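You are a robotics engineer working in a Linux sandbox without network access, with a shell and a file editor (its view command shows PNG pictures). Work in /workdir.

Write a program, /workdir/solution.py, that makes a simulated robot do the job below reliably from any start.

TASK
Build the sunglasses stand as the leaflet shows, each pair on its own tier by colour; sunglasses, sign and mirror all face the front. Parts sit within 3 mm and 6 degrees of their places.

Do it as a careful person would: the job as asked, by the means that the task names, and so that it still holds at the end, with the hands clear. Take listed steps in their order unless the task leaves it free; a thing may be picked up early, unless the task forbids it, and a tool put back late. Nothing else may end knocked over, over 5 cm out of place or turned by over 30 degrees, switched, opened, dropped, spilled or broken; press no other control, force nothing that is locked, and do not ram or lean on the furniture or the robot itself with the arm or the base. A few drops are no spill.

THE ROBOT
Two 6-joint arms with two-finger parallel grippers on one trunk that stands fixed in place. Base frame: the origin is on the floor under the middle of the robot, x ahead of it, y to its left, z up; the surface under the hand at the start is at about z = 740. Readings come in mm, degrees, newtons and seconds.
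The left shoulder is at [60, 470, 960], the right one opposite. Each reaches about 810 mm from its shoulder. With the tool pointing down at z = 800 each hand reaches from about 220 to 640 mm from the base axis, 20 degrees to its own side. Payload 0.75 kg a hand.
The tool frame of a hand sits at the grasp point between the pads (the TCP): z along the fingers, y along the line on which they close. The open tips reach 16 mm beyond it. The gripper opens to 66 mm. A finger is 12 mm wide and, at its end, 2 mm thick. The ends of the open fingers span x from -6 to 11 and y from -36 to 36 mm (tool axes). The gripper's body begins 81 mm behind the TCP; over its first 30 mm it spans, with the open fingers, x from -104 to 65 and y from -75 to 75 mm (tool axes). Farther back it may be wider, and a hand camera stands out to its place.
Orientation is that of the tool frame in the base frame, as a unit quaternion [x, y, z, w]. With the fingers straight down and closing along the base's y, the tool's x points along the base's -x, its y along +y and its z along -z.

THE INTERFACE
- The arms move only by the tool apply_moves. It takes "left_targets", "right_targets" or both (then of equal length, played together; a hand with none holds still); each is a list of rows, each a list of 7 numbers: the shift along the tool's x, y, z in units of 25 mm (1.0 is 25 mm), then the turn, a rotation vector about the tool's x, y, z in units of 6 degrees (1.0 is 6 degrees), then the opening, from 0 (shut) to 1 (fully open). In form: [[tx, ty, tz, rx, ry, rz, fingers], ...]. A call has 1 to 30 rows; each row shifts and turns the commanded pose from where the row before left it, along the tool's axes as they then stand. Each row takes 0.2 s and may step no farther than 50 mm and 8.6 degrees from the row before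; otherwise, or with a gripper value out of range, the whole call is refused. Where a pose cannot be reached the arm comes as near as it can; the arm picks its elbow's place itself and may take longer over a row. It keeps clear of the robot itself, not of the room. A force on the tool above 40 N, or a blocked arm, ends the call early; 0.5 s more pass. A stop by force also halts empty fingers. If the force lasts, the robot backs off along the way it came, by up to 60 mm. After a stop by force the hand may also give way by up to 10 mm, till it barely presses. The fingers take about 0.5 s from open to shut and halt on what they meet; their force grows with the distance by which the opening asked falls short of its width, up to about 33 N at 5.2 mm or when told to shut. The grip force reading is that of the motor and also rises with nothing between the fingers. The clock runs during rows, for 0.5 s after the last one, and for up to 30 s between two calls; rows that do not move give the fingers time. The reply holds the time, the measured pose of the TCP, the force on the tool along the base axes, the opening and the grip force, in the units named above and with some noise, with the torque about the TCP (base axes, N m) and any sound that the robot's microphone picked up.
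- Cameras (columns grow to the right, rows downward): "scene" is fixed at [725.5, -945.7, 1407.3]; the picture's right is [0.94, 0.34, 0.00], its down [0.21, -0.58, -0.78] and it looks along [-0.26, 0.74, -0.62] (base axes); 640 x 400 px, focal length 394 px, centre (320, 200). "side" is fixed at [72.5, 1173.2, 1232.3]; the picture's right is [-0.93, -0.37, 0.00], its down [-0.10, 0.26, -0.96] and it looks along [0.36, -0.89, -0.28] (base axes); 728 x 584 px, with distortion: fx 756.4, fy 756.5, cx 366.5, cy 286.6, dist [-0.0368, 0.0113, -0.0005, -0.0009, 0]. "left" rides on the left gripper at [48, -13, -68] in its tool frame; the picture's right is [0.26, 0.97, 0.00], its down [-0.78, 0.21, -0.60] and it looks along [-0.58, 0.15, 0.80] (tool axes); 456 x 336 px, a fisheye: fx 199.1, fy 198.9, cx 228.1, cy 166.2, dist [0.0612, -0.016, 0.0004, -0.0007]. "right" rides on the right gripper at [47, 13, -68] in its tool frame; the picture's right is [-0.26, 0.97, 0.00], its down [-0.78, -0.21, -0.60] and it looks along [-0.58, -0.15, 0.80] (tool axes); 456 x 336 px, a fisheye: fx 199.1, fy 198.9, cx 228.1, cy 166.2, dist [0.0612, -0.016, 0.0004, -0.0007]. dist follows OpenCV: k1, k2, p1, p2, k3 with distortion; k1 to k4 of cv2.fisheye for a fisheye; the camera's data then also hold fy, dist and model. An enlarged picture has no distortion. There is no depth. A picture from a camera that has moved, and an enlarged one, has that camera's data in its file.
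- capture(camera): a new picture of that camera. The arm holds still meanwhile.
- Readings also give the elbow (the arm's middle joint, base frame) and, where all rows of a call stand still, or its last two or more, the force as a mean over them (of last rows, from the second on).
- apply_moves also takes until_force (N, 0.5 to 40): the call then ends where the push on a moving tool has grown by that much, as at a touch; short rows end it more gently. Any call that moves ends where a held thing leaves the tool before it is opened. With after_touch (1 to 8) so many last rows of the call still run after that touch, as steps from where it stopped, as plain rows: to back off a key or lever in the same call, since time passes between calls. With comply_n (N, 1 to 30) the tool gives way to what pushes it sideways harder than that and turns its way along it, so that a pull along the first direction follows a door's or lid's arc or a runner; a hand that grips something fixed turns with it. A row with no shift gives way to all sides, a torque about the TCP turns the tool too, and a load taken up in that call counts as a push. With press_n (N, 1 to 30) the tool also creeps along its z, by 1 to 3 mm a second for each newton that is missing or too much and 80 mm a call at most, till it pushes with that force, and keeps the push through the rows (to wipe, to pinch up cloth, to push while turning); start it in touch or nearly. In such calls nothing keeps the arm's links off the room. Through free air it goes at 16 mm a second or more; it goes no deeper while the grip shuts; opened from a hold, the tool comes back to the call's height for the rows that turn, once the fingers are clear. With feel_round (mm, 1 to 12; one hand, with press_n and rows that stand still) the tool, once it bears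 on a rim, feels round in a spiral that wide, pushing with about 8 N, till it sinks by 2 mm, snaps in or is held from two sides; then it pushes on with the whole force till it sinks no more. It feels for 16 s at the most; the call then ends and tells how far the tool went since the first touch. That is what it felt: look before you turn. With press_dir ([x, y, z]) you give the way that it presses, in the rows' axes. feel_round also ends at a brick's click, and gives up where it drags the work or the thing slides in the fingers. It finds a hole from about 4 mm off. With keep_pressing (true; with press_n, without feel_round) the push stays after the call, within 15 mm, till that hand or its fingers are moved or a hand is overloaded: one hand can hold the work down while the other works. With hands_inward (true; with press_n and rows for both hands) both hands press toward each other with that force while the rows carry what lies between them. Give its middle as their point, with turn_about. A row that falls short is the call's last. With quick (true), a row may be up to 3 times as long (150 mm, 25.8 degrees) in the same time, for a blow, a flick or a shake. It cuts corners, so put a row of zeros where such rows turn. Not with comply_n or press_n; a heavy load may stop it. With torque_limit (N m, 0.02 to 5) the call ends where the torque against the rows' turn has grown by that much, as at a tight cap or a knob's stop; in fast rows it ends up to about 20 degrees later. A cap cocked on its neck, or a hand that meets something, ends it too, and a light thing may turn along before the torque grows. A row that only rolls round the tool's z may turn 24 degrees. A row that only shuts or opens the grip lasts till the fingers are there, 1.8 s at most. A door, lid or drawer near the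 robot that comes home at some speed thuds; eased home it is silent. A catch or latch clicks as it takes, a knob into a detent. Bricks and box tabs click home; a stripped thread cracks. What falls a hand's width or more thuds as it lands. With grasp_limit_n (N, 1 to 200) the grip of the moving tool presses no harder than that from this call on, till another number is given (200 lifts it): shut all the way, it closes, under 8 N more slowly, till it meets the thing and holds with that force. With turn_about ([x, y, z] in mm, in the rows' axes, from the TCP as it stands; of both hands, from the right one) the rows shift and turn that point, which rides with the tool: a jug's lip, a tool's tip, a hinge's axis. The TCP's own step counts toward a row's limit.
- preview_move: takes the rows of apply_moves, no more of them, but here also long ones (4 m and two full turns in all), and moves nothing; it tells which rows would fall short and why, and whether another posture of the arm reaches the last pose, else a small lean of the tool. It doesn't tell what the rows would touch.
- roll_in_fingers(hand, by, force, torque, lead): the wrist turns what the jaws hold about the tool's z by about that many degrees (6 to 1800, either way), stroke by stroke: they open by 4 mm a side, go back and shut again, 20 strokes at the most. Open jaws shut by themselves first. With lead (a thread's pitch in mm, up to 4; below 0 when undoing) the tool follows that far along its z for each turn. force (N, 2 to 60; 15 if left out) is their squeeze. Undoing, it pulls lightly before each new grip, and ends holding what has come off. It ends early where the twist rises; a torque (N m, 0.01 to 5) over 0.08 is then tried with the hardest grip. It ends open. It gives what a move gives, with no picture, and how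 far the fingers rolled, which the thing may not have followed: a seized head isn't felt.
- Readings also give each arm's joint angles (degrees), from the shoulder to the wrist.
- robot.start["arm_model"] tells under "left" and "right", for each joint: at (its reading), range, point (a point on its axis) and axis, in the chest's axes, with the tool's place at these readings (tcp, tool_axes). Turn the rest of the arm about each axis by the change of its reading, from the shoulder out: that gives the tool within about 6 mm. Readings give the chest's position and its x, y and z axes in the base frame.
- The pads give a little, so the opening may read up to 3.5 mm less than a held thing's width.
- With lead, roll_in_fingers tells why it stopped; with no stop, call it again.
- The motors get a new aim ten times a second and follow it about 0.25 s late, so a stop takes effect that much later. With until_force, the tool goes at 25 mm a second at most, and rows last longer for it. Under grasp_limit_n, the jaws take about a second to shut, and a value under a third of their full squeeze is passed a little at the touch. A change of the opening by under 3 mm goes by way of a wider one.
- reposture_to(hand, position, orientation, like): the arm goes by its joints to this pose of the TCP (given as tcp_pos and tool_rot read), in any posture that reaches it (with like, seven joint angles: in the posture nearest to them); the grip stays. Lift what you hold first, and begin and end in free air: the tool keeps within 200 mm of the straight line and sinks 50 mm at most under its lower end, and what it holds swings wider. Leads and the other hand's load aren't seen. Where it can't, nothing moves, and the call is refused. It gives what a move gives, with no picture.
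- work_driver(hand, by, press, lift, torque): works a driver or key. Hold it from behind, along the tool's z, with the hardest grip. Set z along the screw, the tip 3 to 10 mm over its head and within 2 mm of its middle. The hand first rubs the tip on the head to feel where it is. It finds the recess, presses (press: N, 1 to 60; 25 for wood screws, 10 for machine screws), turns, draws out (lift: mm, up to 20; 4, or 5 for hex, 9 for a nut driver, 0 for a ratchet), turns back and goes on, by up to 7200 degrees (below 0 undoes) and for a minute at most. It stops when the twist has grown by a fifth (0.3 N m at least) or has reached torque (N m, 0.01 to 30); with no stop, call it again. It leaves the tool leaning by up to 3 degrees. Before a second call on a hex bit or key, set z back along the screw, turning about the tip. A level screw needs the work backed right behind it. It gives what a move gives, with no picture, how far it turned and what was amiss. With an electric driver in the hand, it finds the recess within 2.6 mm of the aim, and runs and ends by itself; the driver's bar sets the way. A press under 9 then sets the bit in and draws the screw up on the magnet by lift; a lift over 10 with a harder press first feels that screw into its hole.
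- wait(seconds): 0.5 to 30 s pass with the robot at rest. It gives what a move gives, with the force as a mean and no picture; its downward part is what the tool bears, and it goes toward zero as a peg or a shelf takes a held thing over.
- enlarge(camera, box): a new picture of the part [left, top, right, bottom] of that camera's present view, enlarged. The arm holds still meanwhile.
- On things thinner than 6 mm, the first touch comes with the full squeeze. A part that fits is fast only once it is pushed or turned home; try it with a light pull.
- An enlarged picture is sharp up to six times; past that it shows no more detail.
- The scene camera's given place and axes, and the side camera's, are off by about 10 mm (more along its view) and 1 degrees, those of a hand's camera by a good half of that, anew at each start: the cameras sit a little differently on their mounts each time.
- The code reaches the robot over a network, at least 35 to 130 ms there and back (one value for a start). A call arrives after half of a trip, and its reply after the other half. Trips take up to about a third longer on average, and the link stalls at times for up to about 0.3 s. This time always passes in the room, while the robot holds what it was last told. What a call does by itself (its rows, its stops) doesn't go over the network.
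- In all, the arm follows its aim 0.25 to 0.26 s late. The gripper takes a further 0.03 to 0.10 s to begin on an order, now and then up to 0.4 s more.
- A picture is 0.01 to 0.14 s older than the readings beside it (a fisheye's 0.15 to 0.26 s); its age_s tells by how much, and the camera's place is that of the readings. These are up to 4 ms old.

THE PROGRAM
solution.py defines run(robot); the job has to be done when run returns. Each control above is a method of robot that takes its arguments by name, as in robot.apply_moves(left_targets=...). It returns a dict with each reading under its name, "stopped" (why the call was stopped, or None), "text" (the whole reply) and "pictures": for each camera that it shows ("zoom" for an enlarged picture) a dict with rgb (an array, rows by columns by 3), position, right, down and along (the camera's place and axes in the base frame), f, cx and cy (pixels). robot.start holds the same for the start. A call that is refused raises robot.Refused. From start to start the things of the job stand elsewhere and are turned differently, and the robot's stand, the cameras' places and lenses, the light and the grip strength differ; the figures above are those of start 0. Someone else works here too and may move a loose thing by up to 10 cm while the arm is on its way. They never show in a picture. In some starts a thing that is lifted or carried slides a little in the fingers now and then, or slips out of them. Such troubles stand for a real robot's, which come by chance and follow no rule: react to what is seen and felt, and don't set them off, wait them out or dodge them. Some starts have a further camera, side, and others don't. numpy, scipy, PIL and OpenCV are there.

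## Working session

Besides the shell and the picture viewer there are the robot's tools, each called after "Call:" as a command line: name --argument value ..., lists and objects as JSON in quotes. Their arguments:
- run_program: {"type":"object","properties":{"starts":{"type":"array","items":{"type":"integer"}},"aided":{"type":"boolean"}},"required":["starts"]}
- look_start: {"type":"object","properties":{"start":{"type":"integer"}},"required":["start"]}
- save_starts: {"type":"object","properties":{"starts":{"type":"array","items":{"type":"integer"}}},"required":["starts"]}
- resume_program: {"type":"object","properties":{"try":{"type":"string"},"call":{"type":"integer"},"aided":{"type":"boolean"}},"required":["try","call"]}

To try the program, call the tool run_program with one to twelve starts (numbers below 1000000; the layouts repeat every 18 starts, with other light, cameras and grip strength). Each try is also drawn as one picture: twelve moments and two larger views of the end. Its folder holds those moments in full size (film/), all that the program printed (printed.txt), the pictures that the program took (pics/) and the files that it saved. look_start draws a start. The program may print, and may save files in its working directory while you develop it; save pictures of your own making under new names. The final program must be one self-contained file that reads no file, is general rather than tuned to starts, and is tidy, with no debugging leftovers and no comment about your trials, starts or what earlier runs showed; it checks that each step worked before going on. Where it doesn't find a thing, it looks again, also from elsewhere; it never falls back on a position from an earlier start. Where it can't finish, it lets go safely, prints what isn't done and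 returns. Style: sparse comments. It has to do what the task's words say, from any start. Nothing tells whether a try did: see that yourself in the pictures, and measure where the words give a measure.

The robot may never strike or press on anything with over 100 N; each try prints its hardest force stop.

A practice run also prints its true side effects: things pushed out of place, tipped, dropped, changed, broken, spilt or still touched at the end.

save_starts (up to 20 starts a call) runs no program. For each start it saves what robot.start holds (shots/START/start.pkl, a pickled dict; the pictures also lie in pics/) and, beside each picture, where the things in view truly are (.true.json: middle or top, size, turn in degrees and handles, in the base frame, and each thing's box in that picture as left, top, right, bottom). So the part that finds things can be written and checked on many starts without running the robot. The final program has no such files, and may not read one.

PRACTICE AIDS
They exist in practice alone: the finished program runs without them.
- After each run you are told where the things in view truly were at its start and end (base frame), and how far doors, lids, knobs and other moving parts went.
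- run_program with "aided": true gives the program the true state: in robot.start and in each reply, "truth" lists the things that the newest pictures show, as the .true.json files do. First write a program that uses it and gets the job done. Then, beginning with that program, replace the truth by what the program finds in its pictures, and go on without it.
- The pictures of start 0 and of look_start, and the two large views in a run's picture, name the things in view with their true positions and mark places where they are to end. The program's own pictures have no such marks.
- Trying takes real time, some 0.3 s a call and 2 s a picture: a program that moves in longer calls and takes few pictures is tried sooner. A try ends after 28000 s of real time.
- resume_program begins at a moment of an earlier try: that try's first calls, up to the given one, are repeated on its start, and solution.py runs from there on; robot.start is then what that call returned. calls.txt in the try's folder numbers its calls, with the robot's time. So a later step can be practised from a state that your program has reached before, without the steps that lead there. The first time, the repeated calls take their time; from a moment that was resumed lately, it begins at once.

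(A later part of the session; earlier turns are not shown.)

Call:
run_program --starts '[54,55]'

```text
start 54: the program ran to its end; ended at 262 s after 166 calls; force stops 0; side effects: none; picture: runs/017_start54/film.png
truly, at the start (base frame, mm): stand plinth middle [432.0, -114.0, 777.0], turned 70.0 degrees; tier beam middle [685.0, -315.0, 752.0], turned -149.0 degrees; grooved bar middle [727.0, -490.0, 747.0], turned -98.0 degrees; temple bar middle [511.0, -484.0, 748.0], turned -90.0 degrees; show sunglasses middle [337.0, 263.0, 762.0], turned -73.0 degrees; stand post middle [311.0, -253.0, 786.0], turned 85.0 degrees; tier beam middle [334.0, -310.0, 752.0], turned -89.0 degrees; grooved bar middle [480.0, -278.0, 747.0], turned 46.0 degrees; temple bar middle [555.0, -509.0, 748.0], turned 90.0 degrees; show sunglasses middle [348.0, 71.0, 761.0], turned -99.0 degrees; stand post middle [287.0, -41.0, 786.0], turned -117.0 degrees; tier beam middle [299.0, -452.0, 752.0], turned 156.0 degrees; grooved bar middle [678.0, -131.0, 747.0], turned 77.0 degrees; temple bar middle [623.0, -507.0, 748.0], turned -94.0 degrees; show sunglasses middle [490.0, 115.0, 763.0], turned -97.0 degrees; stand post middle [586.0, -17.0, 786.0], turned 136.0 degrees
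truly, at the end (base frame, mm): stand plinth middle [432.0, -114.0, 777.0], turned 70.0 degrees; tier beam middle [685.0, -315.0, 752.0], turned -149.0 degrees; grooved bar middle [727.0, -490.0, 747.0], turned -98.0 degrees; temple bar middle [511.0, -484.0, 748.0], turned -90.0 degrees; show sunglasses middle [337.0, 263.0, 762.0], turned -73.0 degrees; stand post middle [311.0, -253.0, 786.0], turned 85.0 degrees; tier beam middle [334.0, -310.0, 752.0], turned -89.0 degrees; grooved bar middle [480.0, -278.0, 747.0], turned 46.0 degrees; temple bar middle [555.0, -509.0, 748.0], turned 90.0 degrees; show sunglasses middle [348.0, 71.0, 761.0], turned -99.0 degrees; stand post middle [287.0, -41.0, 786.0], turned -117.0 degrees; tier beam middle [299.0, -452.0, 752.0], turned 156.0 degrees; grooved bar middle [678.0, -131.0, 747.0], turned 77.0 degrees; temple bar middle [623.0, -507.0, 748.0], turned -94.0 degrees; show sunglasses middle [490.0, 115.0, 763.0], turned -97.0 degrees; stand post middle [586.0, -17.0, 786.0], turned 136.0 degrees

start 55: the program ran to its end; ended at 265 s after 166 calls; force stops 0; side effects: none; picture: runs/017_start55/film.png
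truly, at the start (base frame, mm): stand plinth middle [457.0, -35.0, 777.0], turned -68.0 degrees; tier beam middle [362.0, -155.0, 752.0], turned -90.0 degrees; grooved bar middle [639.0, -50.0, 747.0], turned 102.0 degrees; temple bar middle [485.0, -416.0, 748.0], turned -87.0 degrees; show sunglasses middle [395.0, 404.0, 762.0], turned -99.0 degrees; stand post middle [347.0, 148.0, 786.0], turned 27.0 degrees; tier beam middle [346.0, -204.0, 752.0], turned -92.0 degrees; grooved bar middle [611.0, -197.0, 747.0], turned -65.0 degrees; temple bar middle [543.0, -392.0, 748.0], turned -83.0 degrees; show sunglasses middle [293.0, 115.0, 761.0], turned -82.0 degrees; stand post middle [292.0, -48.0, 786.0], turned 99.0 degrees; tier beam middle [352.0, -417.0, 752.0], turned 19.0 degrees; grooved bar middle [728.0, -383.0, 747.0], turned -138.0 degrees; temple bar middle [603.0, -357.0, 748.0], turned -85.0 degrees; show sunglasses middle [519.0, 185.0, 763.0], turned -113.0 degrees; stand post middle [414.0, -270.0, 786.0], turned 14.0 degrees
truly, at the end (base frame, mm): stand plinth middle [457.0, -35.0, 777.0], turned -68.0 degrees; tier beam middle [362.0, -155.0, 752.0], turned -90.0 degrees; grooved bar middle [639.0, -50.0, 747.0], turned 102.0 degrees; temple bar middle [485.0, -416.0, 748.0], turned -87.0 degrees; show sunglasses middle [395.0, 404.0, 762.0], turned -99.0 degrees; stand post middle [347.0, 148.0, 786.0], turned 27.0 degrees; tier beam middle [346.0, -204.0, 752.0], turned -92.0 degrees; grooved bar middle [611.0, -197.0, 747.0], turned -65.0 degrees; temple bar middle [543.0, -392.0, 748.0], turned -83.0 degrees; show sunglasses middle [293.0, 115.0, 761.0], turned -82.0 degrees; stand post middle [292.0, -48.0, 786.0], turned 99.0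 degrees; tier beam middle [352.0, -417.0, 752.0], turned 19.0 degrees; grooved bar middle [728.0, -383.0, 747.0], turned -138.0 degrees; temple bar middle [603.0, -357.0, 748.0], turned -85.0 degrees; show sunglasses middle [519.0, 185.0, 763.0], turned -113.0 degrees; stand post middle [414.0, -270.0, 786.0], turned 14.0 degrees
```

```bash
cd /workdir; ls src dev runs; wc -l src/*.py
```

```text
dev:
P.pkl
__pycache__
ba.py
bb.py
chk.py
dv.py
extra.pkl
extra.py
fake.py
geo.py
lg.sh
mo.py
mont.py
off.py
p1.py
p2.py
p3.py
par.py
res.py
res.txt
t1.pkl
t1.py
t2.py
t3.pkl
t3.py
t4.py
t5.py
t6.py
u1.py
u2.py
u3.py
u4.py
u5.py
u6.py
u6b.py
u7.py
u8.py
use.sh
vis.py
w1.py
w2.py
w3.py
w4.py
w5.py
w6.py
w7.py
w8.py
w9.py
x1.py
x2.py

runs:
002_start0
003_start0
004_start0
006_start0
006_start18
006_start36
007_start1
008_start0
008_start1
009_start20
009_start21
009_start22
009_start23
009_start24
009_start25
009_start26
009_start27
010_start28
010_start29
011_start28
012_start46
013_start22
013_start30
013_start31
013_start32
013_start33
013_start34
013_start35
014_start54
014_start71
015_start54
016_start54
017_start54
017_start55

src:
__pycache__
a_geo.py
b_shape.py
c_parts.py
d_vision.py
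dbg.py
e_arm.py
f_world.py
g_plan.py
h_cell.py
i_hands.py
j_job.py
  100 src/a_geo.py
  148 src/b_shape.py
  112 src/c_parts.py
  221 src/d_vision.py
   58 src/dbg.py
  199 src/e_arm.py
  229 src/f_world.py
  150 src/g_plan.py
  145 src/h_cell.py
  233 src/i_hands.py
  198 src/j_job.py
 1793 total
```

```bash
cd /workdir; cat src/a_geo.py src/e_arm.py dev/x2.py
```

```text
"""Builds the sunglasses stand with two arms, guided by the hand cameras."""
import itertools

import cv2
import numpy as np
from numpy.linalg import norm
from scipy.spatial.transform import Rotation

cv2.setNumThreads(1)
RNG = np.random.default_rng(0)
X, Y, Z = np.eye(3)
TABLE = 740.0


class Trouble(Exception):
    """A step that did not work."""


# ---------------------------------------------------------------- geometry (mm and degrees)

def unit(v):
    return np.asarray(v, float) / (norm(v, axis=-1, keepdims=True) + 1e-12)


def rot(v):
    return cv2.Rodrigues(np.radians(np.asarray(v, float)))[0]


def rotvec(R):
    return np.degrees(Rotation.from_matrix(R[..., :3, :3]).as_rotvec())


def spin(axis, angle):
    """Turns about the x, y or z axis (0, 1, 2), one for each angle."""
    a, i, j = np.radians(angle), (axis + 1) % 3, (axis + 2) % 3
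    R = np.zeros(np.shape(a) + (3, 3))
    R[..., axis, axis] = 1
    R[..., i, i] = R[..., j, j] = np.cos(a)
    R[..., j, i] = np.sin(a)
    R[..., i, j] = -R[..., j, i]
    return R


def pose(p=(0, 0, 0), R=np.eye(3)):
    T = np.zeros(np.broadcast_shapes(np.shape(p)[:-1], np.shape(R)[:-2]) + (4, 4))
    T[..., :3, :3], T[..., :3, 3], T[..., 3, 3] = R, p, 1
    return T


def flat(x, y, z, yaw=0):
    return pose((x, y, z), spin(2, yaw))


def inv(T):
    R = np.swapaxes(T[..., :3, :3], -1, -2)
    return pose(-(R @ T[..., :3, 3:])[..., 0], R)


def app(T, points):
    if T.ndim == 2:
        return np.asarray(points, float) @ T[:3, :3].T + T[:3, 3]
    return points @ np.swapaxes(T[..., :3, :3], -1, -2) + T[..., None, :3, 3]


def raised(T, height):
    return pose(np.multiply.outer(height, Z)) @ T


def nudge(x):
    return pose(x[:3], rot(x[3:]))


def twist(T):
    return np.r_[T[:3, 3], rotvec(T)]


def adjoint(T):
    """Carries small motions from the frame T to the frame that T is given in."""
    R = T[:3, :3]
    return np.block([[R, np.radians(np.cross(T[:3, 3], R.T).T)], [np.zeros((3, 3)), R]])


def heading(v):
    return np.degrees(np.arctan2(v[..., 1], v[..., 0]))


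def ramp(x, a, b):
    return np.clip((x - a) / (b - a), 0, 1)


def lattice(*axes):
    return np.array(list(itertools.product(*axes)), float)


def about(point, turn):
    """Turns about the upright through a point."""
    return pose(point, spin(2, turn)) @ pose(-np.asarray(point, float))


HALF_TURN = flat(0, 0, 0, 180)
from d_vision import *  #D
import dbg  #D

# ---------------------------------------------------------------- arms

JOINTS = [0, 1, 3, 4, 5, 6]
OFFSET, FLEX, BASE, LOCAL, MOUNT = slice(0, 6), slice(6, 12), slice(12, 18), slice(18, 24), slice(24, 30)
CALIBRATION = 30
LOCAL_DOUBT = np.array([1.0, 1.0, 1.0, 0.17, 0.17, 0.17])
FRICTION = np.array([0.2, 0.7, 0.4, 0.25, 0.25, 0.2])
SAG = np.array([0, -0.19, 0, 0, 0, 0])
OPEN, PINCH = 66.0, np.array([3.3, 0, 12])


def camera_pose(shot):
    axes = np.array([shot["right"], shot["down"], shot["along"]]).T
    return pose(shot["position"], Rotation.from_matrix(axes).as_matrix())


def fingers(width, top=-14.0):
    """The two tapering fingers in the tool's frame."""
    shape, solids = Shape(), []
    for side in (-1, 1):
        tip = np.array([[-1.65, 0, 16], [8.35, 0, 16], [8.35, 1.67, 16], [-1.65, 1.67, 16]])
        root = np.array([[-12.2, 2.9, -14], [14.3, 2.9, -14], [14.3, 14.9, -14], [-12.2, 14.9, -14]])
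        tip, root = ((ring + Y * width / 2) * [1, side, 1] for ring in (tip, tip + (root - tip) * (16 - top) / 30))
        normals = side * unit(np.cross(root - tip, np.roll(tip, -1, 0) - tip))
        for i in range(4):
            shape.line(tip[i], root[i], normals[i - 1], normals[i], 0, BLACK, gap=0.7)
            shape.line(tip[i], tip[(i + 1) % 4], normals[i], Z, 0, BLACK, gap=0.7)
        solids.append(np.r_[np.c_[normals, (normals * tip).sum(1)], [[0, 0, 1, 16], [0, 0, -1, -top]]])
    shape.edges, shape.spots, shape.centre = np.array(shape.edges), np.zeros((0, 7)), np.zeros(3)
    shape.core, shape.screen = np.array(solids) - [0, 0, 0, 0.2], np.array(solids) + [0, 0, 0, 0.8]
    return shape


class Arm:
    """One arm: its kinematics, as read and as calibrated, and its moves."""

    def __init__(self, robot, name):
        self.robot, self.name, self.side = robot, name, 1 if name == "left" else -1
        model = robot.start["arm_model"][name]
        points, at = np.array(model["point"]), model["at"]
        upper = (points[3] - points[1]) @ spin(2, heading(points[5] - points[1])) @ spin(1, at[1])
        self.shoulder, self.limits = points[1] + robot.start["chest position"], np.array(model["range"])[JOINTS]
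        self.crook = np.degrees(np.arctan2(upper[0], upper[2]))
        self.lengths = norm(upper), norm(points[5] - points[3]), norm(model["tcp"] - points[5])
        self.cal, self.held, self.opening = np.zeros(CALIBRATION), None, OPEN
        self.read(robot.start)
        self.command, self.strain, self.bias = self.q.copy(), np.zeros(6), -SAG * self.weight(self.q)
        self.lens = robot.start["pictures"][name]
        self.mount = inv(self.fk(self.q)) @ camera_pose(self.lens)
        self.white = Picture(self.lens).white

    def chain(self, q):
        """The tool's pose, and each joint's place and axis."""
        q = np.moveaxis(np.asarray(q, float), -1, 0)
        waist = spin(2, q[0])
        elbow = self.shoulder + self.lengths[0] * (waist @ spin(1, q[1] + self.crook))[..., 2]
        fore = waist @ spin(1, q[1] + q[2] - 90) @ spin(0, q[3])
        wrist = elbow + self.lengths[1] * fore[..., 0]
        R = fore @ spin(1, q[4] + 90) @ spin(2, q[5])
        shoulder = np.broadcast_to(self.shoulder, elbow.shape)
        axes = waist[..., 2], waist[..., 1], waist[..., 1], fore[..., 0], fore[..., 1], R[..., 2]
        places = shoulder, shoulder, elbow, wrist, wrist, wrist
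        return pose(wrist + self.lengths[2] * R[..., 2], R), np.stack(places, -2), np.stack(axes, -2)

    def fk(self, q):
        return self.chain(q)[0]

    def ik(self, T):
        a, b, c = self.lengths
        wrist = T[..., :3, 3] - c * T[..., :3, 2] - self.shoulder
        far = norm(wrist, axis=-1)
        rise = np.degrees(np.arccos(wrist[..., 2] / far))
        lean, bend = (np.degrees(np.arccos(np.clip(v, -1, 1))) for v in (
            (a * a + far * far - b * b) / (2 * a * far), (far * far - a * a - b * b) / (2 * a * b)))
        q = [heading(wrist), rise - lean - self.crook, bend + self.crook]
        R = np.swapaxes(spin(2, q[0]) @ spin(1, q[1] + q[2] - 90), -1, -2) @ T[..., :3, :3]
        wrist_angles = np.degrees([np.arctan2(R[..., 1, 2], -R[..., 2, 2]), np.arccos(np.clip(R[..., 0, 2], -1, 1)),
                                   np.arctan2(R[..., 0, 1], -R[..., 0, 0])])
        return np.stack([*q, *wrist_angles], -1)

    def weight(self, q):
        """The torque of the arm's own weight on each joint, in N m."""
        T, places, axes = self.chain(q)
        elbow, wrist, tcp = places[..., 2, :], places[..., 3, :], T[..., :3, 3]
        loads = ((7.8, 0.3 * self.shoulder + 0.7 * elbow, 1), (3.1, 0.65 * elbow + 0.35 * wrist, 2),
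                 (4.0, 0.2 * elbow + 0.8 * wrist, 3), (7.6, 0.6 * wrist + 0.4 * tcp, 4))
        return sum((np.cross(centre[..., None, :] - places, -load * Z) * axes).sum(-1) * (np.arange(6) <= joint)
                   for load, centre, joint in loads) / 1000

    def error(self, q):
        return self.cal[OFFSET] + self.cal[FLEX] * self.weight(q)

    def footing(self):
        return pose(self.shoulder) @ nudge(self.cal[BASE]) @ pose(-self.shoulder)

    def tool(self, q=None):
        """Where the tool truly is when the joints read q."""
        q = self.q if q is None else q
        return self.footing() @ self.fk(q + self.error(q)) @ nudge(self.cal[LOCAL])

    def joints(self, T):
        """What the joints read when the tool truly is at T."""
        q = self.ik(inv(self.footing()) @ T @ inv(nudge(self.cal[LOCAL])))
        return q - self.error(q - self.cal[OFFSET])

    def eye(self):
        return self.mount @ nudge(self.cal[MOUNT])

    def camera(self):
        return self.tool() @ self.eye()

    def sensitivity(self):
        """How the camera moves in the base frame with each number of the calibration."""
        T, places, axes = self.chain(self.q + self.error(self.q))
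        turns = np.r_[np.radians(np.cross(places, axes)).T, axes.T]
        return np.c_[turns, turns * self.weight(self.q), adjoint(pose(self.shoulder)), adjoint(T),
                     adjoint(T @ self.mount)]

    def ease(self, q):
        """How far, in degrees, a posture is from the joints' ends, a stretched elbow and a straight wrist."""
        low = np.maximum(self.limits[:, 0], [-100, -90, self.crook + 18, -125, 14, -180])
        return np.minimum(q - low, np.minimum(self.limits[:, 1], [100, 90, 168, 125, 124, 180]) - q).min(-1)

    def read(self, reply):
        R = Rotation.from_quat(reply[self.name + "_tool_rot"]).as_matrix()
        self.q = self.ik(pose(reply[self.name + "_tcp_pos"], R))
        self.width, self.force = reply[self.name + "_grip_width"], np.array(reply[self.name + "_force"])

    def play(self, commands, pace=1.0, rest=1, **options):
        """Sends the command through these joint angles; tells why it was stopped, if it was."""
        rows, here, q = [], self.fk(self.command), self.command
        for goal in commands:
            way = self.fk(np.linspace(q, goal, 9))
            steps = inv(way[:-1]) @ way[1:]
            size = 8 * max(norm(steps[:, :3, 3], axis=1).max() / 44, norm(rotvec(steps), axis=1).max() / 7.6)
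            for T in self.fk(np.linspace(q, goal, int(size / pace) + 2)[1:]):
                rows.append([*(twist(inv(here) @ T) / [25, 25, 25, 6, 6, 6]), self.opening / OPEN])
                here = T
            q = goal
        rows += [[0, 0, 0, 0, 0, 0, self.opening / OPEN]] * rest
        for i in range(0, len(rows), 30):
            targets = {self.name + "_targets": np.array(rows[i:i + 30]).tolist()}
            reply = self.robot.apply_moves(**targets, **options)
            self.read(reply)
            if reply["stopped"] or "short" in reply["text"]:
                print("STOP", reply["stopped"], [s for s in reply["text"].split("\n") if "short" in s])  #D
            if reply["stopped"]:
                self.command = self.q + self.bias + SAG * self.weight(self.q)
                return reply["stopped"]
        self.command = q
        return None

    def move(self, path, pace=1.0, touching=False):
        """Moves the readings through these postures, allowing for each joint's sag and dead band."""
        start, sent, commands, q, strain = self.q, self.command, [], self.q, self.strain
        for goal in path:
            strain = np.where(abs(goal - q) > 0.06, np.sign(goal - q), strain)
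            commands.append(goal + self.bias + SAG * self.weight(goal) + FRICTION * strain)
            before, q = q, goal
        stopped = self.play(commands, pace)
        went = self.q - before
        self.strain = np.where(abs(went) > 0.25, np.sign(went), strain)
        if not (stopped or touching):
            self.bias += 0.5 * (self.command - self.q - SAG * self.weight(self.q) - FRICTION * self.strain - self.bias)
        dbg.moved(self, start, sent, path)  #D
        return stopped

    def relax(self, bias):
        """Takes the load off: commands the arm to where it is, with the bias that it had in free air."""
        self.play([self.q + bias + SAG * self.weight(self.q)])
        self.bias = bias

    def jaws(self, opening, **options):
        self.opening = opening
        return self.play([], rest=2, **options)

    def zoom(self, points, margin=0.04):
        """An enlarged picture that shows these points of the base frame."""
        cam = app(inv(self.camera()), points)
        xy = np.clip(cam[:, :2] / np.maximum(cam[:, 2:], 1), [-1.3, -1.05], [1.3, 1.0])
        low, high = xy.min(0) - margin, xy.max(0) + margin
        rim = lattice(*np.linspace(low, high, 5).T)
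        lens = self.lens
        K = np.array([[lens["f"], 0, lens["cx"]], [0, lens["fy"], lens["cy"]], [0, 0, 1]])
        uv = cv2.fisheye.distortPoints(rim[None], K, np.array(lens["dist"]))[0].reshape(5, 5, 2)
        box = [uv[0, :, 0].max(), uv[:, 0, 1].max(), uv[-1, :, 0].min(), uv[:, -1, 1].min()]
        return self.enlarge(box)

    def enlarge(self, box):
        size = np.array(self.lens["rgb"].shape[1::-1])
        low = np.clip(box[:2], 0, size - 60)
        box = np.r_[low, np.clip(box[2:], low + 60, size)]
        shot = self.robot.enlarge(camera=self.name, box=[int(v) for v in box])["pictures"]["zoom"]
        self.q = self.ik(camera_pose(shot) @ inv(self.mount))
        dbg.SHOT[0] += 1  #D
        return Picture(shot, self.white)
from j_job import *
import pickle
def run(robot):
    robot=dbg.Counted(robot); job=Job(robot); out=[]; rng=np.random.default_rng(1)
    for arm in job.arms:
        T=arm.fk(arm.home)
        r=robot.reposture_to(hand=arm.name,position=T[:3,3].tolist(),orientation=Rotation.from_matrix(T[:3,:3]).as_quat().tolist(),like=np.insert(arm.home,2,0).tolist())
        arm.read(r); arm.command=arm.home.copy(); dbg.log(arm.name,r['time_s'],(arm.home-arm.q).round(2).tolist(),r['text'][-200:].replace('\n',' '))
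    for arm in job.arms:
        for p,tilt in(((360,0,900),10),((380,arm.side*330,900),0),((340,-arm.side*30,1060),35)):
            T0=pose(p,pointing(heading(np.array(p)-arm.shoulder),tilt))
            def go(c,pace,tag):
                s,q=arm.command.copy(),arm.q.copy(); arm.play([c],pace); out.append((arm.name,tag,pace,s,q,c,arm.q.copy(),arm.weight(arm.q),arm.force))
            q0=arm.ik(T0); go(q0,1,'far')
            for i in range(22):
                amp=[1.6,1.0,2.5,6][i%4]
                go(q0+amp*rng.uniform(-1,1,6)*[.5,1,.8,.6,.6,.6],[.1,.2,.5][i%3],'small')
                if i%5==4: go(arm.command,1,'still')
        arm.play([arm.home])
    pickle.dump(out,open('joint.pkl','wb'))
```

```bash
cd /workdir; cat src/f_world.py src/g_plan.py
```

```text
from c_parts import *  #D
from e_arm import *  #D

# ---------------------------------------------------------------- what is known of the arms and the parts

CALIBRATION_DOUBT = np.r_[[2.5, 2, 2, 3, 2, 3], [0, 0.15, 0.3, 0.5, 0.8, 0], [3, 3, 3, 0.3, 0.3, 0.3], LOCAL_DOUBT,
                          [4, 4, 9, 0.6, 0.6, 0.6]]
MODEL_DOUBT = np.array([0.15, 0.15, 0.2, 0.2, 0.2, 0.15])


def on_table(shift, turn):
    return np.array([shift, shift, 0.2, 0.1, 0.1, turn])


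class Part:
    """A thing and its pose: in the base frame, or in the tool's frame while a hand holds it."""

    def __init__(self, kind, shape, T, span):
        self.kind, self.shape, self.T, self.span = kind, shape, T, span
        self.hand, self.built, self.score = None, False, 0.0

    def where(self):
        return self.hand.tool() @ self.T if self.hand else self.T


class World:
    """One Kalman filter over both arms' calibration and the poses of all parts."""

    def __init__(self, arms):
        self.arms, self.parts, self.cov = arms, [], np.zeros((0, 0))
        for arm in arms:
            arm.span, arm.seen_from = self.extend(CALIBRATION), arm.q
            self.cov[arm.span, arm.span] = np.diag(CALIBRATION_DOUBT ** 2)

    def extend(self, n):
        self.cov = np.pad(self.cov, (0, n))
        return slice(len(self.cov) - n, len(self.cov))

    def add(self, kind, T, doubt):
        part = Part(kind, SHAPES[kind], T, self.extend(6))
        self.parts.append(part)
        self.put(part, T, doubt)
        return part

    def put(self, part, T, doubt, hand=None, link=None):
        """Sets a part's pose anew; link tells how it moves with the filter's other numbers."""
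        part.T, part.hand = T, hand
        link = np.zeros((6, len(self.cov))) if link is None else link
        shared = link @ self.cov
        own = shared @ link.T
        self.cov[part.span], self.cov[:, part.span] = shared, shared.T
        self.cov[part.span, part.span] = own
        self.blur([part], doubt)

    def tie(self, part, parent, T, doubt):
        """Sets a part at the pose T in another's frame."""
        link = np.zeros((6, len(self.cov)))
        link[:, parent.span] = adjoint(inv(T))
        self.put(part, parent.T @ T, doubt, None, link)

    def blur(self, parts, doubt):
        """Adds a shared doubt, given along the axes of the base or, for a held part, at the fingertips."""
        frame, root = pose(PINCH if parts[0].hand else parts[0].T[:3, 3]), np.zeros((len(self.cov), 6))
        for part in parts:
            root[part.span] = adjoint(inv(part.T) @ frame) * doubt
        self.cov += root @ root.T

    def age(self, arm, kept=1.0):
        """The part of an arm's error that the calibration lacks changes as the arm moves or bears a load."""
        way = norm((arm.q - arm.seen_from) * [1, 1, 1, 0.7, 0.7, 0.4])
        kept *= np.exp(-(way / 50) ** 2 - way / 400 - 0.001)
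        rows = np.arange(arm.span.start, arm.span.stop)
        local = rows[LOCAL]
        self.cov[local] *= kept
        self.cov[:, local] *= kept
        self.cov[local, local] += (1 - kept ** 2) * LOCAL_DOUBT ** 2
        self.cov[rows, rows] += (1 - kept ** 2) * (0.01 * CALIBRATION_DOUBT) ** 2
        arm.cal[LOCAL] *= kept
        arm.seen_from = arm.q

    def predict(self, arm, part):
        """A part's pose in an arm's camera, and how that depends on the filter's numbers."""
        link = np.zeros((6, len(self.cov)))
        if part.span:
            link[:, part.span] = np.eye(6)
        if part.hand is arm:
            T = inv(arm.eye()) @ part.T
            link[:, arm.span][:, MOUNT] = -adjoint(inv(T))
        else:
            T = inv(arm.camera()) @ part.T
            link[:, arm.span] = -adjoint(inv(part.T)) @ arm.sensitivity()
        return T, link

    def absorb(self, arm, part, fit):
        total = np.zeros(len(self.cov))
        for _ in range(2):
            T, link = self.predict(arm, part)
            sight = unit(inv(T)[:3, 3] - part.shape.centre)
            floor = np.diag(MODEL_DOUBT ** 2)
            floor[:3, :3] += np.outer(sight, sight) * (0.003 * norm(T[:3, 3])) ** 2
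            floor *= max(1, fit.strain / 2.5) ** 4
            shared = self.cov @ link.T
            gain = shared @ np.linalg.inv(np.eye(6) + fit.info @ (link @ shared + floor))
            step = gain @ (fit.info @ (twist(inv(T) @ fit.T) + link @ total) + fit.pull) - total
            total += step
            for other in self.arms:
                other.cal += step[other.span]
            for other in self.parts:
                other.T = other.T @ nudge(step[other.span])
        self.cov -= gain @ fit.info @ shared.T
        self.cov = (self.cov + self.cov.T) / 2
        part.score = fit.score

    def screens(self, arm, part):
        """The solids that may hide a part from an arm's camera, in that camera's frame."""
        view = inv(arm.camera())
        solids = [moved(fingers(arm.width, -60).screen, inv(arm.eye()))]
        target = app(view @ part.where(), part.shape.centre)
        for other in self.parts:
            T = view @ other.where()
            centre = app(T, other.shape.centre)
            along = np.clip(centre @ target / (target @ target), 0, 1)
            if other is not part and norm(centre - along * target) < other.shape.radius + along * part.shape.radius:
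                solids.append(moved(other.shape.screen, T))
        return np.concatenate(solids)

    def fit(self, arm, pic, part, extra=0.0):
        T, link = self.predict(arm, part)
        cov = 2 * link @ self.cov @ link.T + np.diag((2 * MODEL_DOUBT) ** 2) + extra
        return Fit(pic, part.shape, T, cov, self.screens(arm, part))

    def locate_camera(self, arm, pic):
        """Finds how the camera sits on the hand, from a picture of the fingers."""
        tips = Part("fingers", fingers(arm.width), np.eye(4), None)
        tips.hand = arm
        T, link = self.predict(arm, tips)
        fit = Fit(pic, tips.shape, T, link @ self.cov @ link.T + np.diag(MODEL_DOUBT ** 2), tips.shape.core[:0])
        if fit.score > 0.25:
            self.absorb(arm, tips, fit)
        return fit

    def silhouettes(self, arm, pic, parts):
        mask, view = np.zeros(pic.rgb.shape[:2], np.uint8), inv(arm.camera())
        hulls = [app(inv(arm.eye()), points) for points in np.split(fingers(arm.width, -45).edges[:, :3], 2)]
        for part in parts:
            hulls += list(app(view @ part.where(), part.shape.corners).reshape(-1, 8, 3))
        for points in hulls:
            if points[:, 2].min() > 1:
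                cv2.fillConvexPoly(mask, cv2.convexHull(pic.project(points).clip(-9000, 9000).astype(np.int32)), 1)
        return cv2.dilate(mask, np.ones((5, 5), np.uint8)) > 0

    def proposals(self, arm, pic, shape, rest, known, allowed):
        """Poses on the table at which the shape's spots fall on unexplained patches of their own tint."""
        spots = shape.spots[shape.spots[:, 3:6] @ rest[2, :3] > -0.9]
        spots = spots[RNG.permutation(len(spots))[:90]]
        points, normals, tints = app(rest, spots[:, :3]), spots[:, 3:6] @ rest[:3, :3].T, spots[:, 6].astype(int)
        key, camera = tints.min(), arm.camera()
        masks = {t: cv2.morphologyEx(np.uint8(pic.tints[t] > 0.5), cv2.MORPH_OPEN, np.ones((2, 2))) for t in set(tints)}
        pixels = np.argwhere(masks[key] & ~known)[:, ::-1]
        if len(pixels) < 60:
            return []
        costs = np.full((ANY + 1, *(pic.size[::-1] + 2)), 0.45, np.float32)
        for tint, mask in masks.items():
            gap = cv2.distanceTransform(1 - mask, cv2.DIST_L2, 3) * (camera[2, 3] - TABLE) / pic.f[0]
            costs[tint, 1:-1, 1:-1] = np.where(known, 0.45, np.minimum(gap / 4, 1))

        def cost(cloud):
            T = inv(camera) @ pose(np.c_[cloud[:, :2], np.full(len(cloud), TABLE)], spin(2, cloud[:, 2]))
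            uv = np.clip(np.rint(pic.project(app(T, points))) + 1, 0, pic.size + 1).astype(int)
            facing = (unit(inv(T)[:, None, :3, 3] - points) * normals).sum(2) > 0.1
            weight = np.where(facing, 1, 0.3 if shape.plain else 0.01)
            return (weight * costs[tints, uv[..., 1], uv[..., 0]]).sum(1) / weight.sum(1)

        yaw, anchor = RNG.uniform(0, 360, 2000), RNG.choice(points[tints == key], 2000)
        rays = pic.rays(RNG.choice(pixels, 2000)) @ camera[:3, :3].T
        hits = camera[:3, 3] + rays * (TABLE + anchor[:, 2:] - camera[2, 3]) / np.minimum(rays[:, 2:], -0.05)
        cloud = np.c_[(hits - (spin(2, yaw) @ anchor[..., None])[..., 0])[:, :2], yaw]
        for keep, jitter in ((24, 8), (18, 5), (12, 3), (8, 1.5), (6, 0)):
            cloud = cloud[allowed(cloud[:, :2])]
            if not len(cloud):
                return []
            value, leaders = cost(cloud), []
            while len(leaders) < keep and value.min() < (0.7 if jitter else 0.3):
                leaders.append(cloud[value.argmin()])
                offset = cloud - leaders[-1]
                turn = (offset[:, 2] + shape.period / 2) % shape.period - shape.period / 2
                value[(norm(offset[:, :2], axis=1) < 0.25 * shape.radius) & (abs(turn) < 25)] = 1
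            cloud = np.repeat(np.reshape(leaders, (-1, 3)), 40 if jitter else 1, 0)
            spread = jitter * np.r_[[max(1, shape.radius / 90)] * 2, 1] * (np.arange(len(cloud)) % 40 > 0)[:, None]
            cloud = cloud + spread * RNG.normal(size=cloud.shape)
        return [flat(x, y, TABLE, yaw) @ rest for x, y, yaw in cloud]

    def guess(self, arm, pic, kind, T):
        """Fits a shape near a pose that was proposed from this same picture."""
        part = Part(kind, SHAPES[kind], T, None)
        seen, link = self.predict(arm, part)
        root = adjoint(inv(T) @ pose(T[:3, 3])) * on_table(60, 30)
        sight, up = unit(inv(seen)[:3, 3] - part.shape.centre), T[2, :3]
        info = np.linalg.inv(2 * link @ self.cov @ link.T + root @ root.T + np.diag(MODEL_DOUBT ** 2))
        across = (np.eye(3) - np.outer(sight, sight)) @ adjoint(pose(-part.shape.centre))[:3]
        info += across.T @ across / (2.5 + (part.shape.radius / 70) ** 2) ** 2
        info[3:, 3:] += np.outer(up, up) / 5 ** 2
        return Fit(pic, part.shape, seen, np.linalg.inv(info), self.screens(arm, part))

    def search(self, arm, pic, wanted, allowed):
        """Adds the parts that this picture shows, of the wanted (kind, resting pose) pairs."""
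        known, found = self.silhouettes(arm, pic, self.parts), []
        fits = [(self.guess(arm, pic, kind, T), kind, rest) for kind, rest in wanted
                for T in self.proposals(arm, pic, SHAPES[kind], rest, known, allowed)]
        self.tried = [(f, k, arm.camera() @ f.T) for f, k, _ in fits if f.n]  #D
        for fit, kind, rest in sorted(fits, key=lambda f: -(f[0].score + f[0].weakest / 2) * f[0].fill):
            if fit.score < 0.44 or fit.weakest < 0.3 or fit.fill < 0.5 or fit.n < 40 or not self.missing(kind):
                continue
            if kind in SLOTS and fit.facing < 0.15:
                continue
            uv = pic.project(app(fit.T, SHAPES[kind].spots[:, :3]))
            shows = pic.inside(uv, 0)
            if shows.mean() < 0.75 or known[tuple(uv[shows].astype(int).T[::-1])].mean() > 0.45:
                continue
            level = arm.camera() @ fit.T @ inv(rest)
            doubt = on_table(60, 30) + (kind == "leaflet") * np.array([0, 0, 4, 1.5, 1.5, 0])
            part = self.add(kind, flat(*level[:2, 3], TABLE, heading(level[:3, 0])) @ rest, doubt)
            self.absorb(arm, part, fit)
            found.append(part)
            known = self.silhouettes(arm, pic, self.parts)
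        return found

    def missing(self, kind):
        return COUNT[kind] - sum(part.kind == kind for part in self.parts)
from f_world import *  #D

# ---------------------------------------------------------------- room to move

FINGER = np.array([[x, y, z, r] for z, y, r, xs in (
    (14.5, 1.2, 1.5, (0, 3.3, 6.7)), (9, 2.9, 2.8, (-1.5, 3, 7.5)), (1, 4.9, 4, (-3, 2.5, 7.5)),
    (-10, 7.8, 6, (-5.5, 1.5, 8)), (-24, 11, 9.5, (-8, 8)), (-42, 13, 13, (-11, 10)), (-62, 13, 15, (-13, 12)))
    for x in xs])
BODY = np.array([[x, y, -98, 18] for x in (-14, 14) for y in (-60, -30, 0, 30, 60)] + [
    [-80, -16, -130, 30], [-80, 16, -130, 30], [-48, 0, -135, 22], [38, 0, -100, 12], [0, 0, -140, 35], [0, 0, -190, 40]])
ROOM = np.array([[0, 0, 500, 120, 600, 500], [0, 0, TABLE - 500, 2000, 2000, 500]])


def spheres(arm, opening, load=None):
    """The hand, and the corners and edges of what it carries, as spheres in the tool's frame."""
    finger = FINGER + [0, opening / 2, 0, 0]
    balls = [finger, finger * [1, -1, 1, 1], BODY, [[*app(arm.mount, [0, 0, -9]), 17]]]
    if load:
        shape, T = load
        points = np.r_[shape.corners[:24], shape.edges[::max(1, len(shape.edges) // 70), :3]]
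        balls.append(np.c_[app(T, points), np.zeros(len(points))])
    return np.vstack(balls)


class Obstacles:
    def __init__(self, things):
        """From (shape, pose) pairs."""
        self.frames = inv(np.concatenate([T @ shape.frames for shape, T in things] + [pose(ROOM[:, :3])]))
        self.halves = np.concatenate([shape.halves for shape, T in things] + [ROOM[:, 3:]])

    def distance(self, points, radii=0.0, table=True):
        """The least gap to any box, for each row of points."""
        middle = points.reshape(-1, 3).mean(0)
        reach = norm(points - middle, axis=-1).max() + np.max(radii) + 50
        near = norm(np.maximum(abs(app(self.frames, middle[None])[:, 0]) - self.halves, 0), axis=1) < reach
        near[-1] = table
        if not near.any():
            return np.full(points.shape[:-2], 50.0)
        frames = self.frames[near].astype(np.float32)
        local = frames[:, :3, :3] @ points.reshape(-1, 3).T.astype(np.float32) + frames[:, :3, 3:]
        out = abs(local) - self.halves[near, :, None].astype(np.float32)
        gap = (np.sqrt((np.maximum(out, 0) ** 2).sum(1)) + np.minimum(out.max(1), 0)).min(0)
        return np.minimum((gap.reshape(points.shape[:-1]) - radii).min(-1), 50.0)

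    def clearance(self, arm, q, balls, table=True):
        """The gap between the obstacles and the hand or forearm, for each posture."""
        _, places, _ = arm.chain(q + arm.error(q))
        forearm = np.linspace(places[..., 3, :], places[..., 2, :], 5, axis=-2)
        points = np.concatenate([app(arm.tool(q), balls[:, :3]), forearm], -2)
        return self.distance(points, np.r_[balls[:, 3], [38] * 5], table)


def reachable(arm, T):
    """The postures for these tool poses, and how much ease each has left (below 0: out of reach)."""
    q = arm.joints(T)
    apart = norm(T[..., :2, 3] - arm.shoulder[:2], axis=-1)
    return q, np.minimum(arm.ease(q), (apart - 190) / 3)


def route(arm, goal, obstacles, balls):
    """Joint waypoints to the goal that keep well clear of things, lifting or drawing back the hand as needed."""
    nodes = [arm.q, goal]
    for T in arm.tool(np.array(nodes)):
        inward = unit((arm.shoulder - T[:3, 3]) * [1, 1, 0])
        shifts = [up * Z + back * inward for up, back in ((45, 0), (110, 0), (100, 60), (190, 110), (20, 130))]
        q, ease = reachable(arm, pose(shifts) @ T)
        nodes += list(q[ease > -4])
    nodes += [arm.home, np.r_[goal[0], arm.home[1:]], np.r_[arm.q[0], arm.home[1:]]]
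    known = {}

    def length(i, j):
        return norm((nodes[i] - nodes[j]) * [1, 1, 1, 0.5, 0.5, 0.25]) + 6

    def risk(i, j):
        if (i, j) not in known:
            q = np.linspace(nodes[i], nodes[j], 3 + int(length(i, j) / 2.2))
            gap, tips = obstacles.clearance(arm, q, balls), arm.fk(q)[:, :3, 3]
            needed = np.minimum(22, np.min([g - 1 + 0.2 * norm(tips - p, axis=1) for g, p in ends], axis=0))
            known[i, j] = 12 * np.maximum(needed - gap, 0).max() + 1000 * (gap < np.minimum(needed - 2, 3)).any()
        return known[i, j]

    ends = list(zip(obstacles.clearance(arm, np.array(nodes[:2]), balls), arm.fk(np.array(nodes[:2]))[:, :3, 3]))
    paths = [(0, *via, 1) for n in range(3) for via in itertools.permutations(range(2, len(nodes)), n)]
    best, chosen = 1000, None
    for cost, path in sorted((sum(length(*leg) for leg in itertools.pairwise(path)), path) for path in paths):
        for leg in itertools.pairwise(path):
            cost += risk(*leg) if cost < best else 0
        if cost < best:
            best, chosen = cost, path
    return chosen and [nodes[i] for i in chosen[1:]]


def pointing(yaw, tilt):
    """The tool's axes when it points down, leaning by tilt towards the heading yaw, with the camera trailing."""
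    return spin(2, yaw) @ spin(1, -tilt) @ np.diag([-1.0, 1, -1])


def viewpoints(arm, target, distance, obstacles, balls, slope=0):
    """Postures from which the camera sees the target past the fingers, the steepest and easiest first."""
    turn, tilt, scale = lattice((0, -25, 25, -50, 50), (-10, 5, 20, 35, 50, 65), (1, 0.85, 1.2)).T
    R = pointing(heading(target - arm.shoulder) + turn, tilt)
    sight = unit([-0.24, 0.1 * arm.side, 1])
    T = pose(target - (R @ (arm.mount[:3, 3] + np.outer(distance * scale, sight))[..., None])[..., 0], R)
    q, ease = reachable(arm, T)
    cost = abs(tilt + 14 - slope) + 0.3 * abs(turn) + 100 * abs(scale - 1) + 3 * np.maximum(8 - ease, 0)
    for i in np.argsort(cost):
        if ease[i] > 0 and obstacles.clearance(arm, q[i:i + 1], balls)[0] > 25:
            yield cost[i], q[i]


# ---------------------------------------------------------------- grips

ROUGH = 30
PINCHES = {  # where the pads meet the part, the axis along which they close, the width there, and a cost
    "plinth": [((0, 8, 30), X, 24, 0), ((0, 20, 50), X, 12, 25), ((0, 26, 62), Y, 22, 45)],
    "beam": [((0, 0, 7.5), X, 28, 0), ((0, 0, 19.5), Y, 48, 20), ((0, 36, 7.5), X, 28, ROUGH), ((0, -36, 7.5), X, 28, ROUGH)],
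    "temple bar": [((0, 0, 7.5), Y, 24, 0), ((35, 0, 7.5), Y, 24, ROUGH), ((-35, 0, 7.5), Y, 24, ROUGH)],
    "grooved bar": [((0, 0, 9), Y, 24, 0), ((35, 0, 9), Y, 24, ROUGH), ((-35, 0, 9), Y, 24, ROUGH)],
    "post": [((0, 0, 40), X, 24, 0), ((0, 0, 40), Y, 48, 6), ((0, 0, 74), X, 12, 20), ((0, 0, 74), Y, 22, 20)],
    "cap": [((0, 0, 40), Y, 37.7, 0), ((0, 0, 40), X, 51.7, 8)],
    "sign": [((0, 0, 19), Y, 5, 0)],
    "mirror": [((0, 0, 50), Y, 6.2, 0)],
    "yellow sunglasses": [((0, 0, 29.5), Y, 6, 0)],
    "teal sunglasses": [((0, 0, 29), Y, 6, 0)],
    "pink sunglasses": [((0, 0, 31), Y, 6, 0)]}


class Grips:
    """All the ways to hold one kind of part: tool poses in its frame, leaning about the line between the pads."""

    def __init__(self, kind):
        rows = []
        for (point, axis, width, cost), side, tilt in itertools.product(PINCHES[kind], (1, -1), range(-99, 100, 9)):
            R = np.c_[np.cross(Z, side * axis), side * axis, -Z] @ spin(1, tilt)
            rows.append((pose(point - R @ PINCH, R), width, cost + 0.12 * abs(tilt) + 0.1 * abs(tilt - 20), cost))
        self.poses, self.widths, self.costs, kinds = (np.array(column) for column in zip(*rows))
        self.firm, self.openings = kinds != ROUGH, np.minimum(self.widths + 14, OPEN)


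def access(arm, T, openings, obstacles, rise):
    """What it costs the open hand to go to each of these poses from above (infinite where it cannot)."""
    q, ease = reachable(arm, raised(T, np.array([0, 0.25, 0.6, 1])[:, None] * rise))
    ease, cost = ease.min(0), np.full(len(T), np.inf)
    usable = (ease > 0) & (abs(q[0] - q[-1]).max(1) < 50)
    for opening in set(openings[usable]):
        rows, balls = usable & (openings == opening), spheres(arm, opening)
        height = (app(T[rows], balls[:, :3])[..., 2] - balls[:, 3] * np.where(balls[:, 3] > 5, 1.25, 1)).min(1)
        gap = obstacles.clearance(arm, q[:, rows], balls, False).min(0)
        cost[rows] = np.where((gap > 2) & (height > TABLE + 1), 2.5 * np.maximum(12 - gap, 0), np.inf)
    return cost + 1.5 * np.maximum(12 - ease, 0)
```

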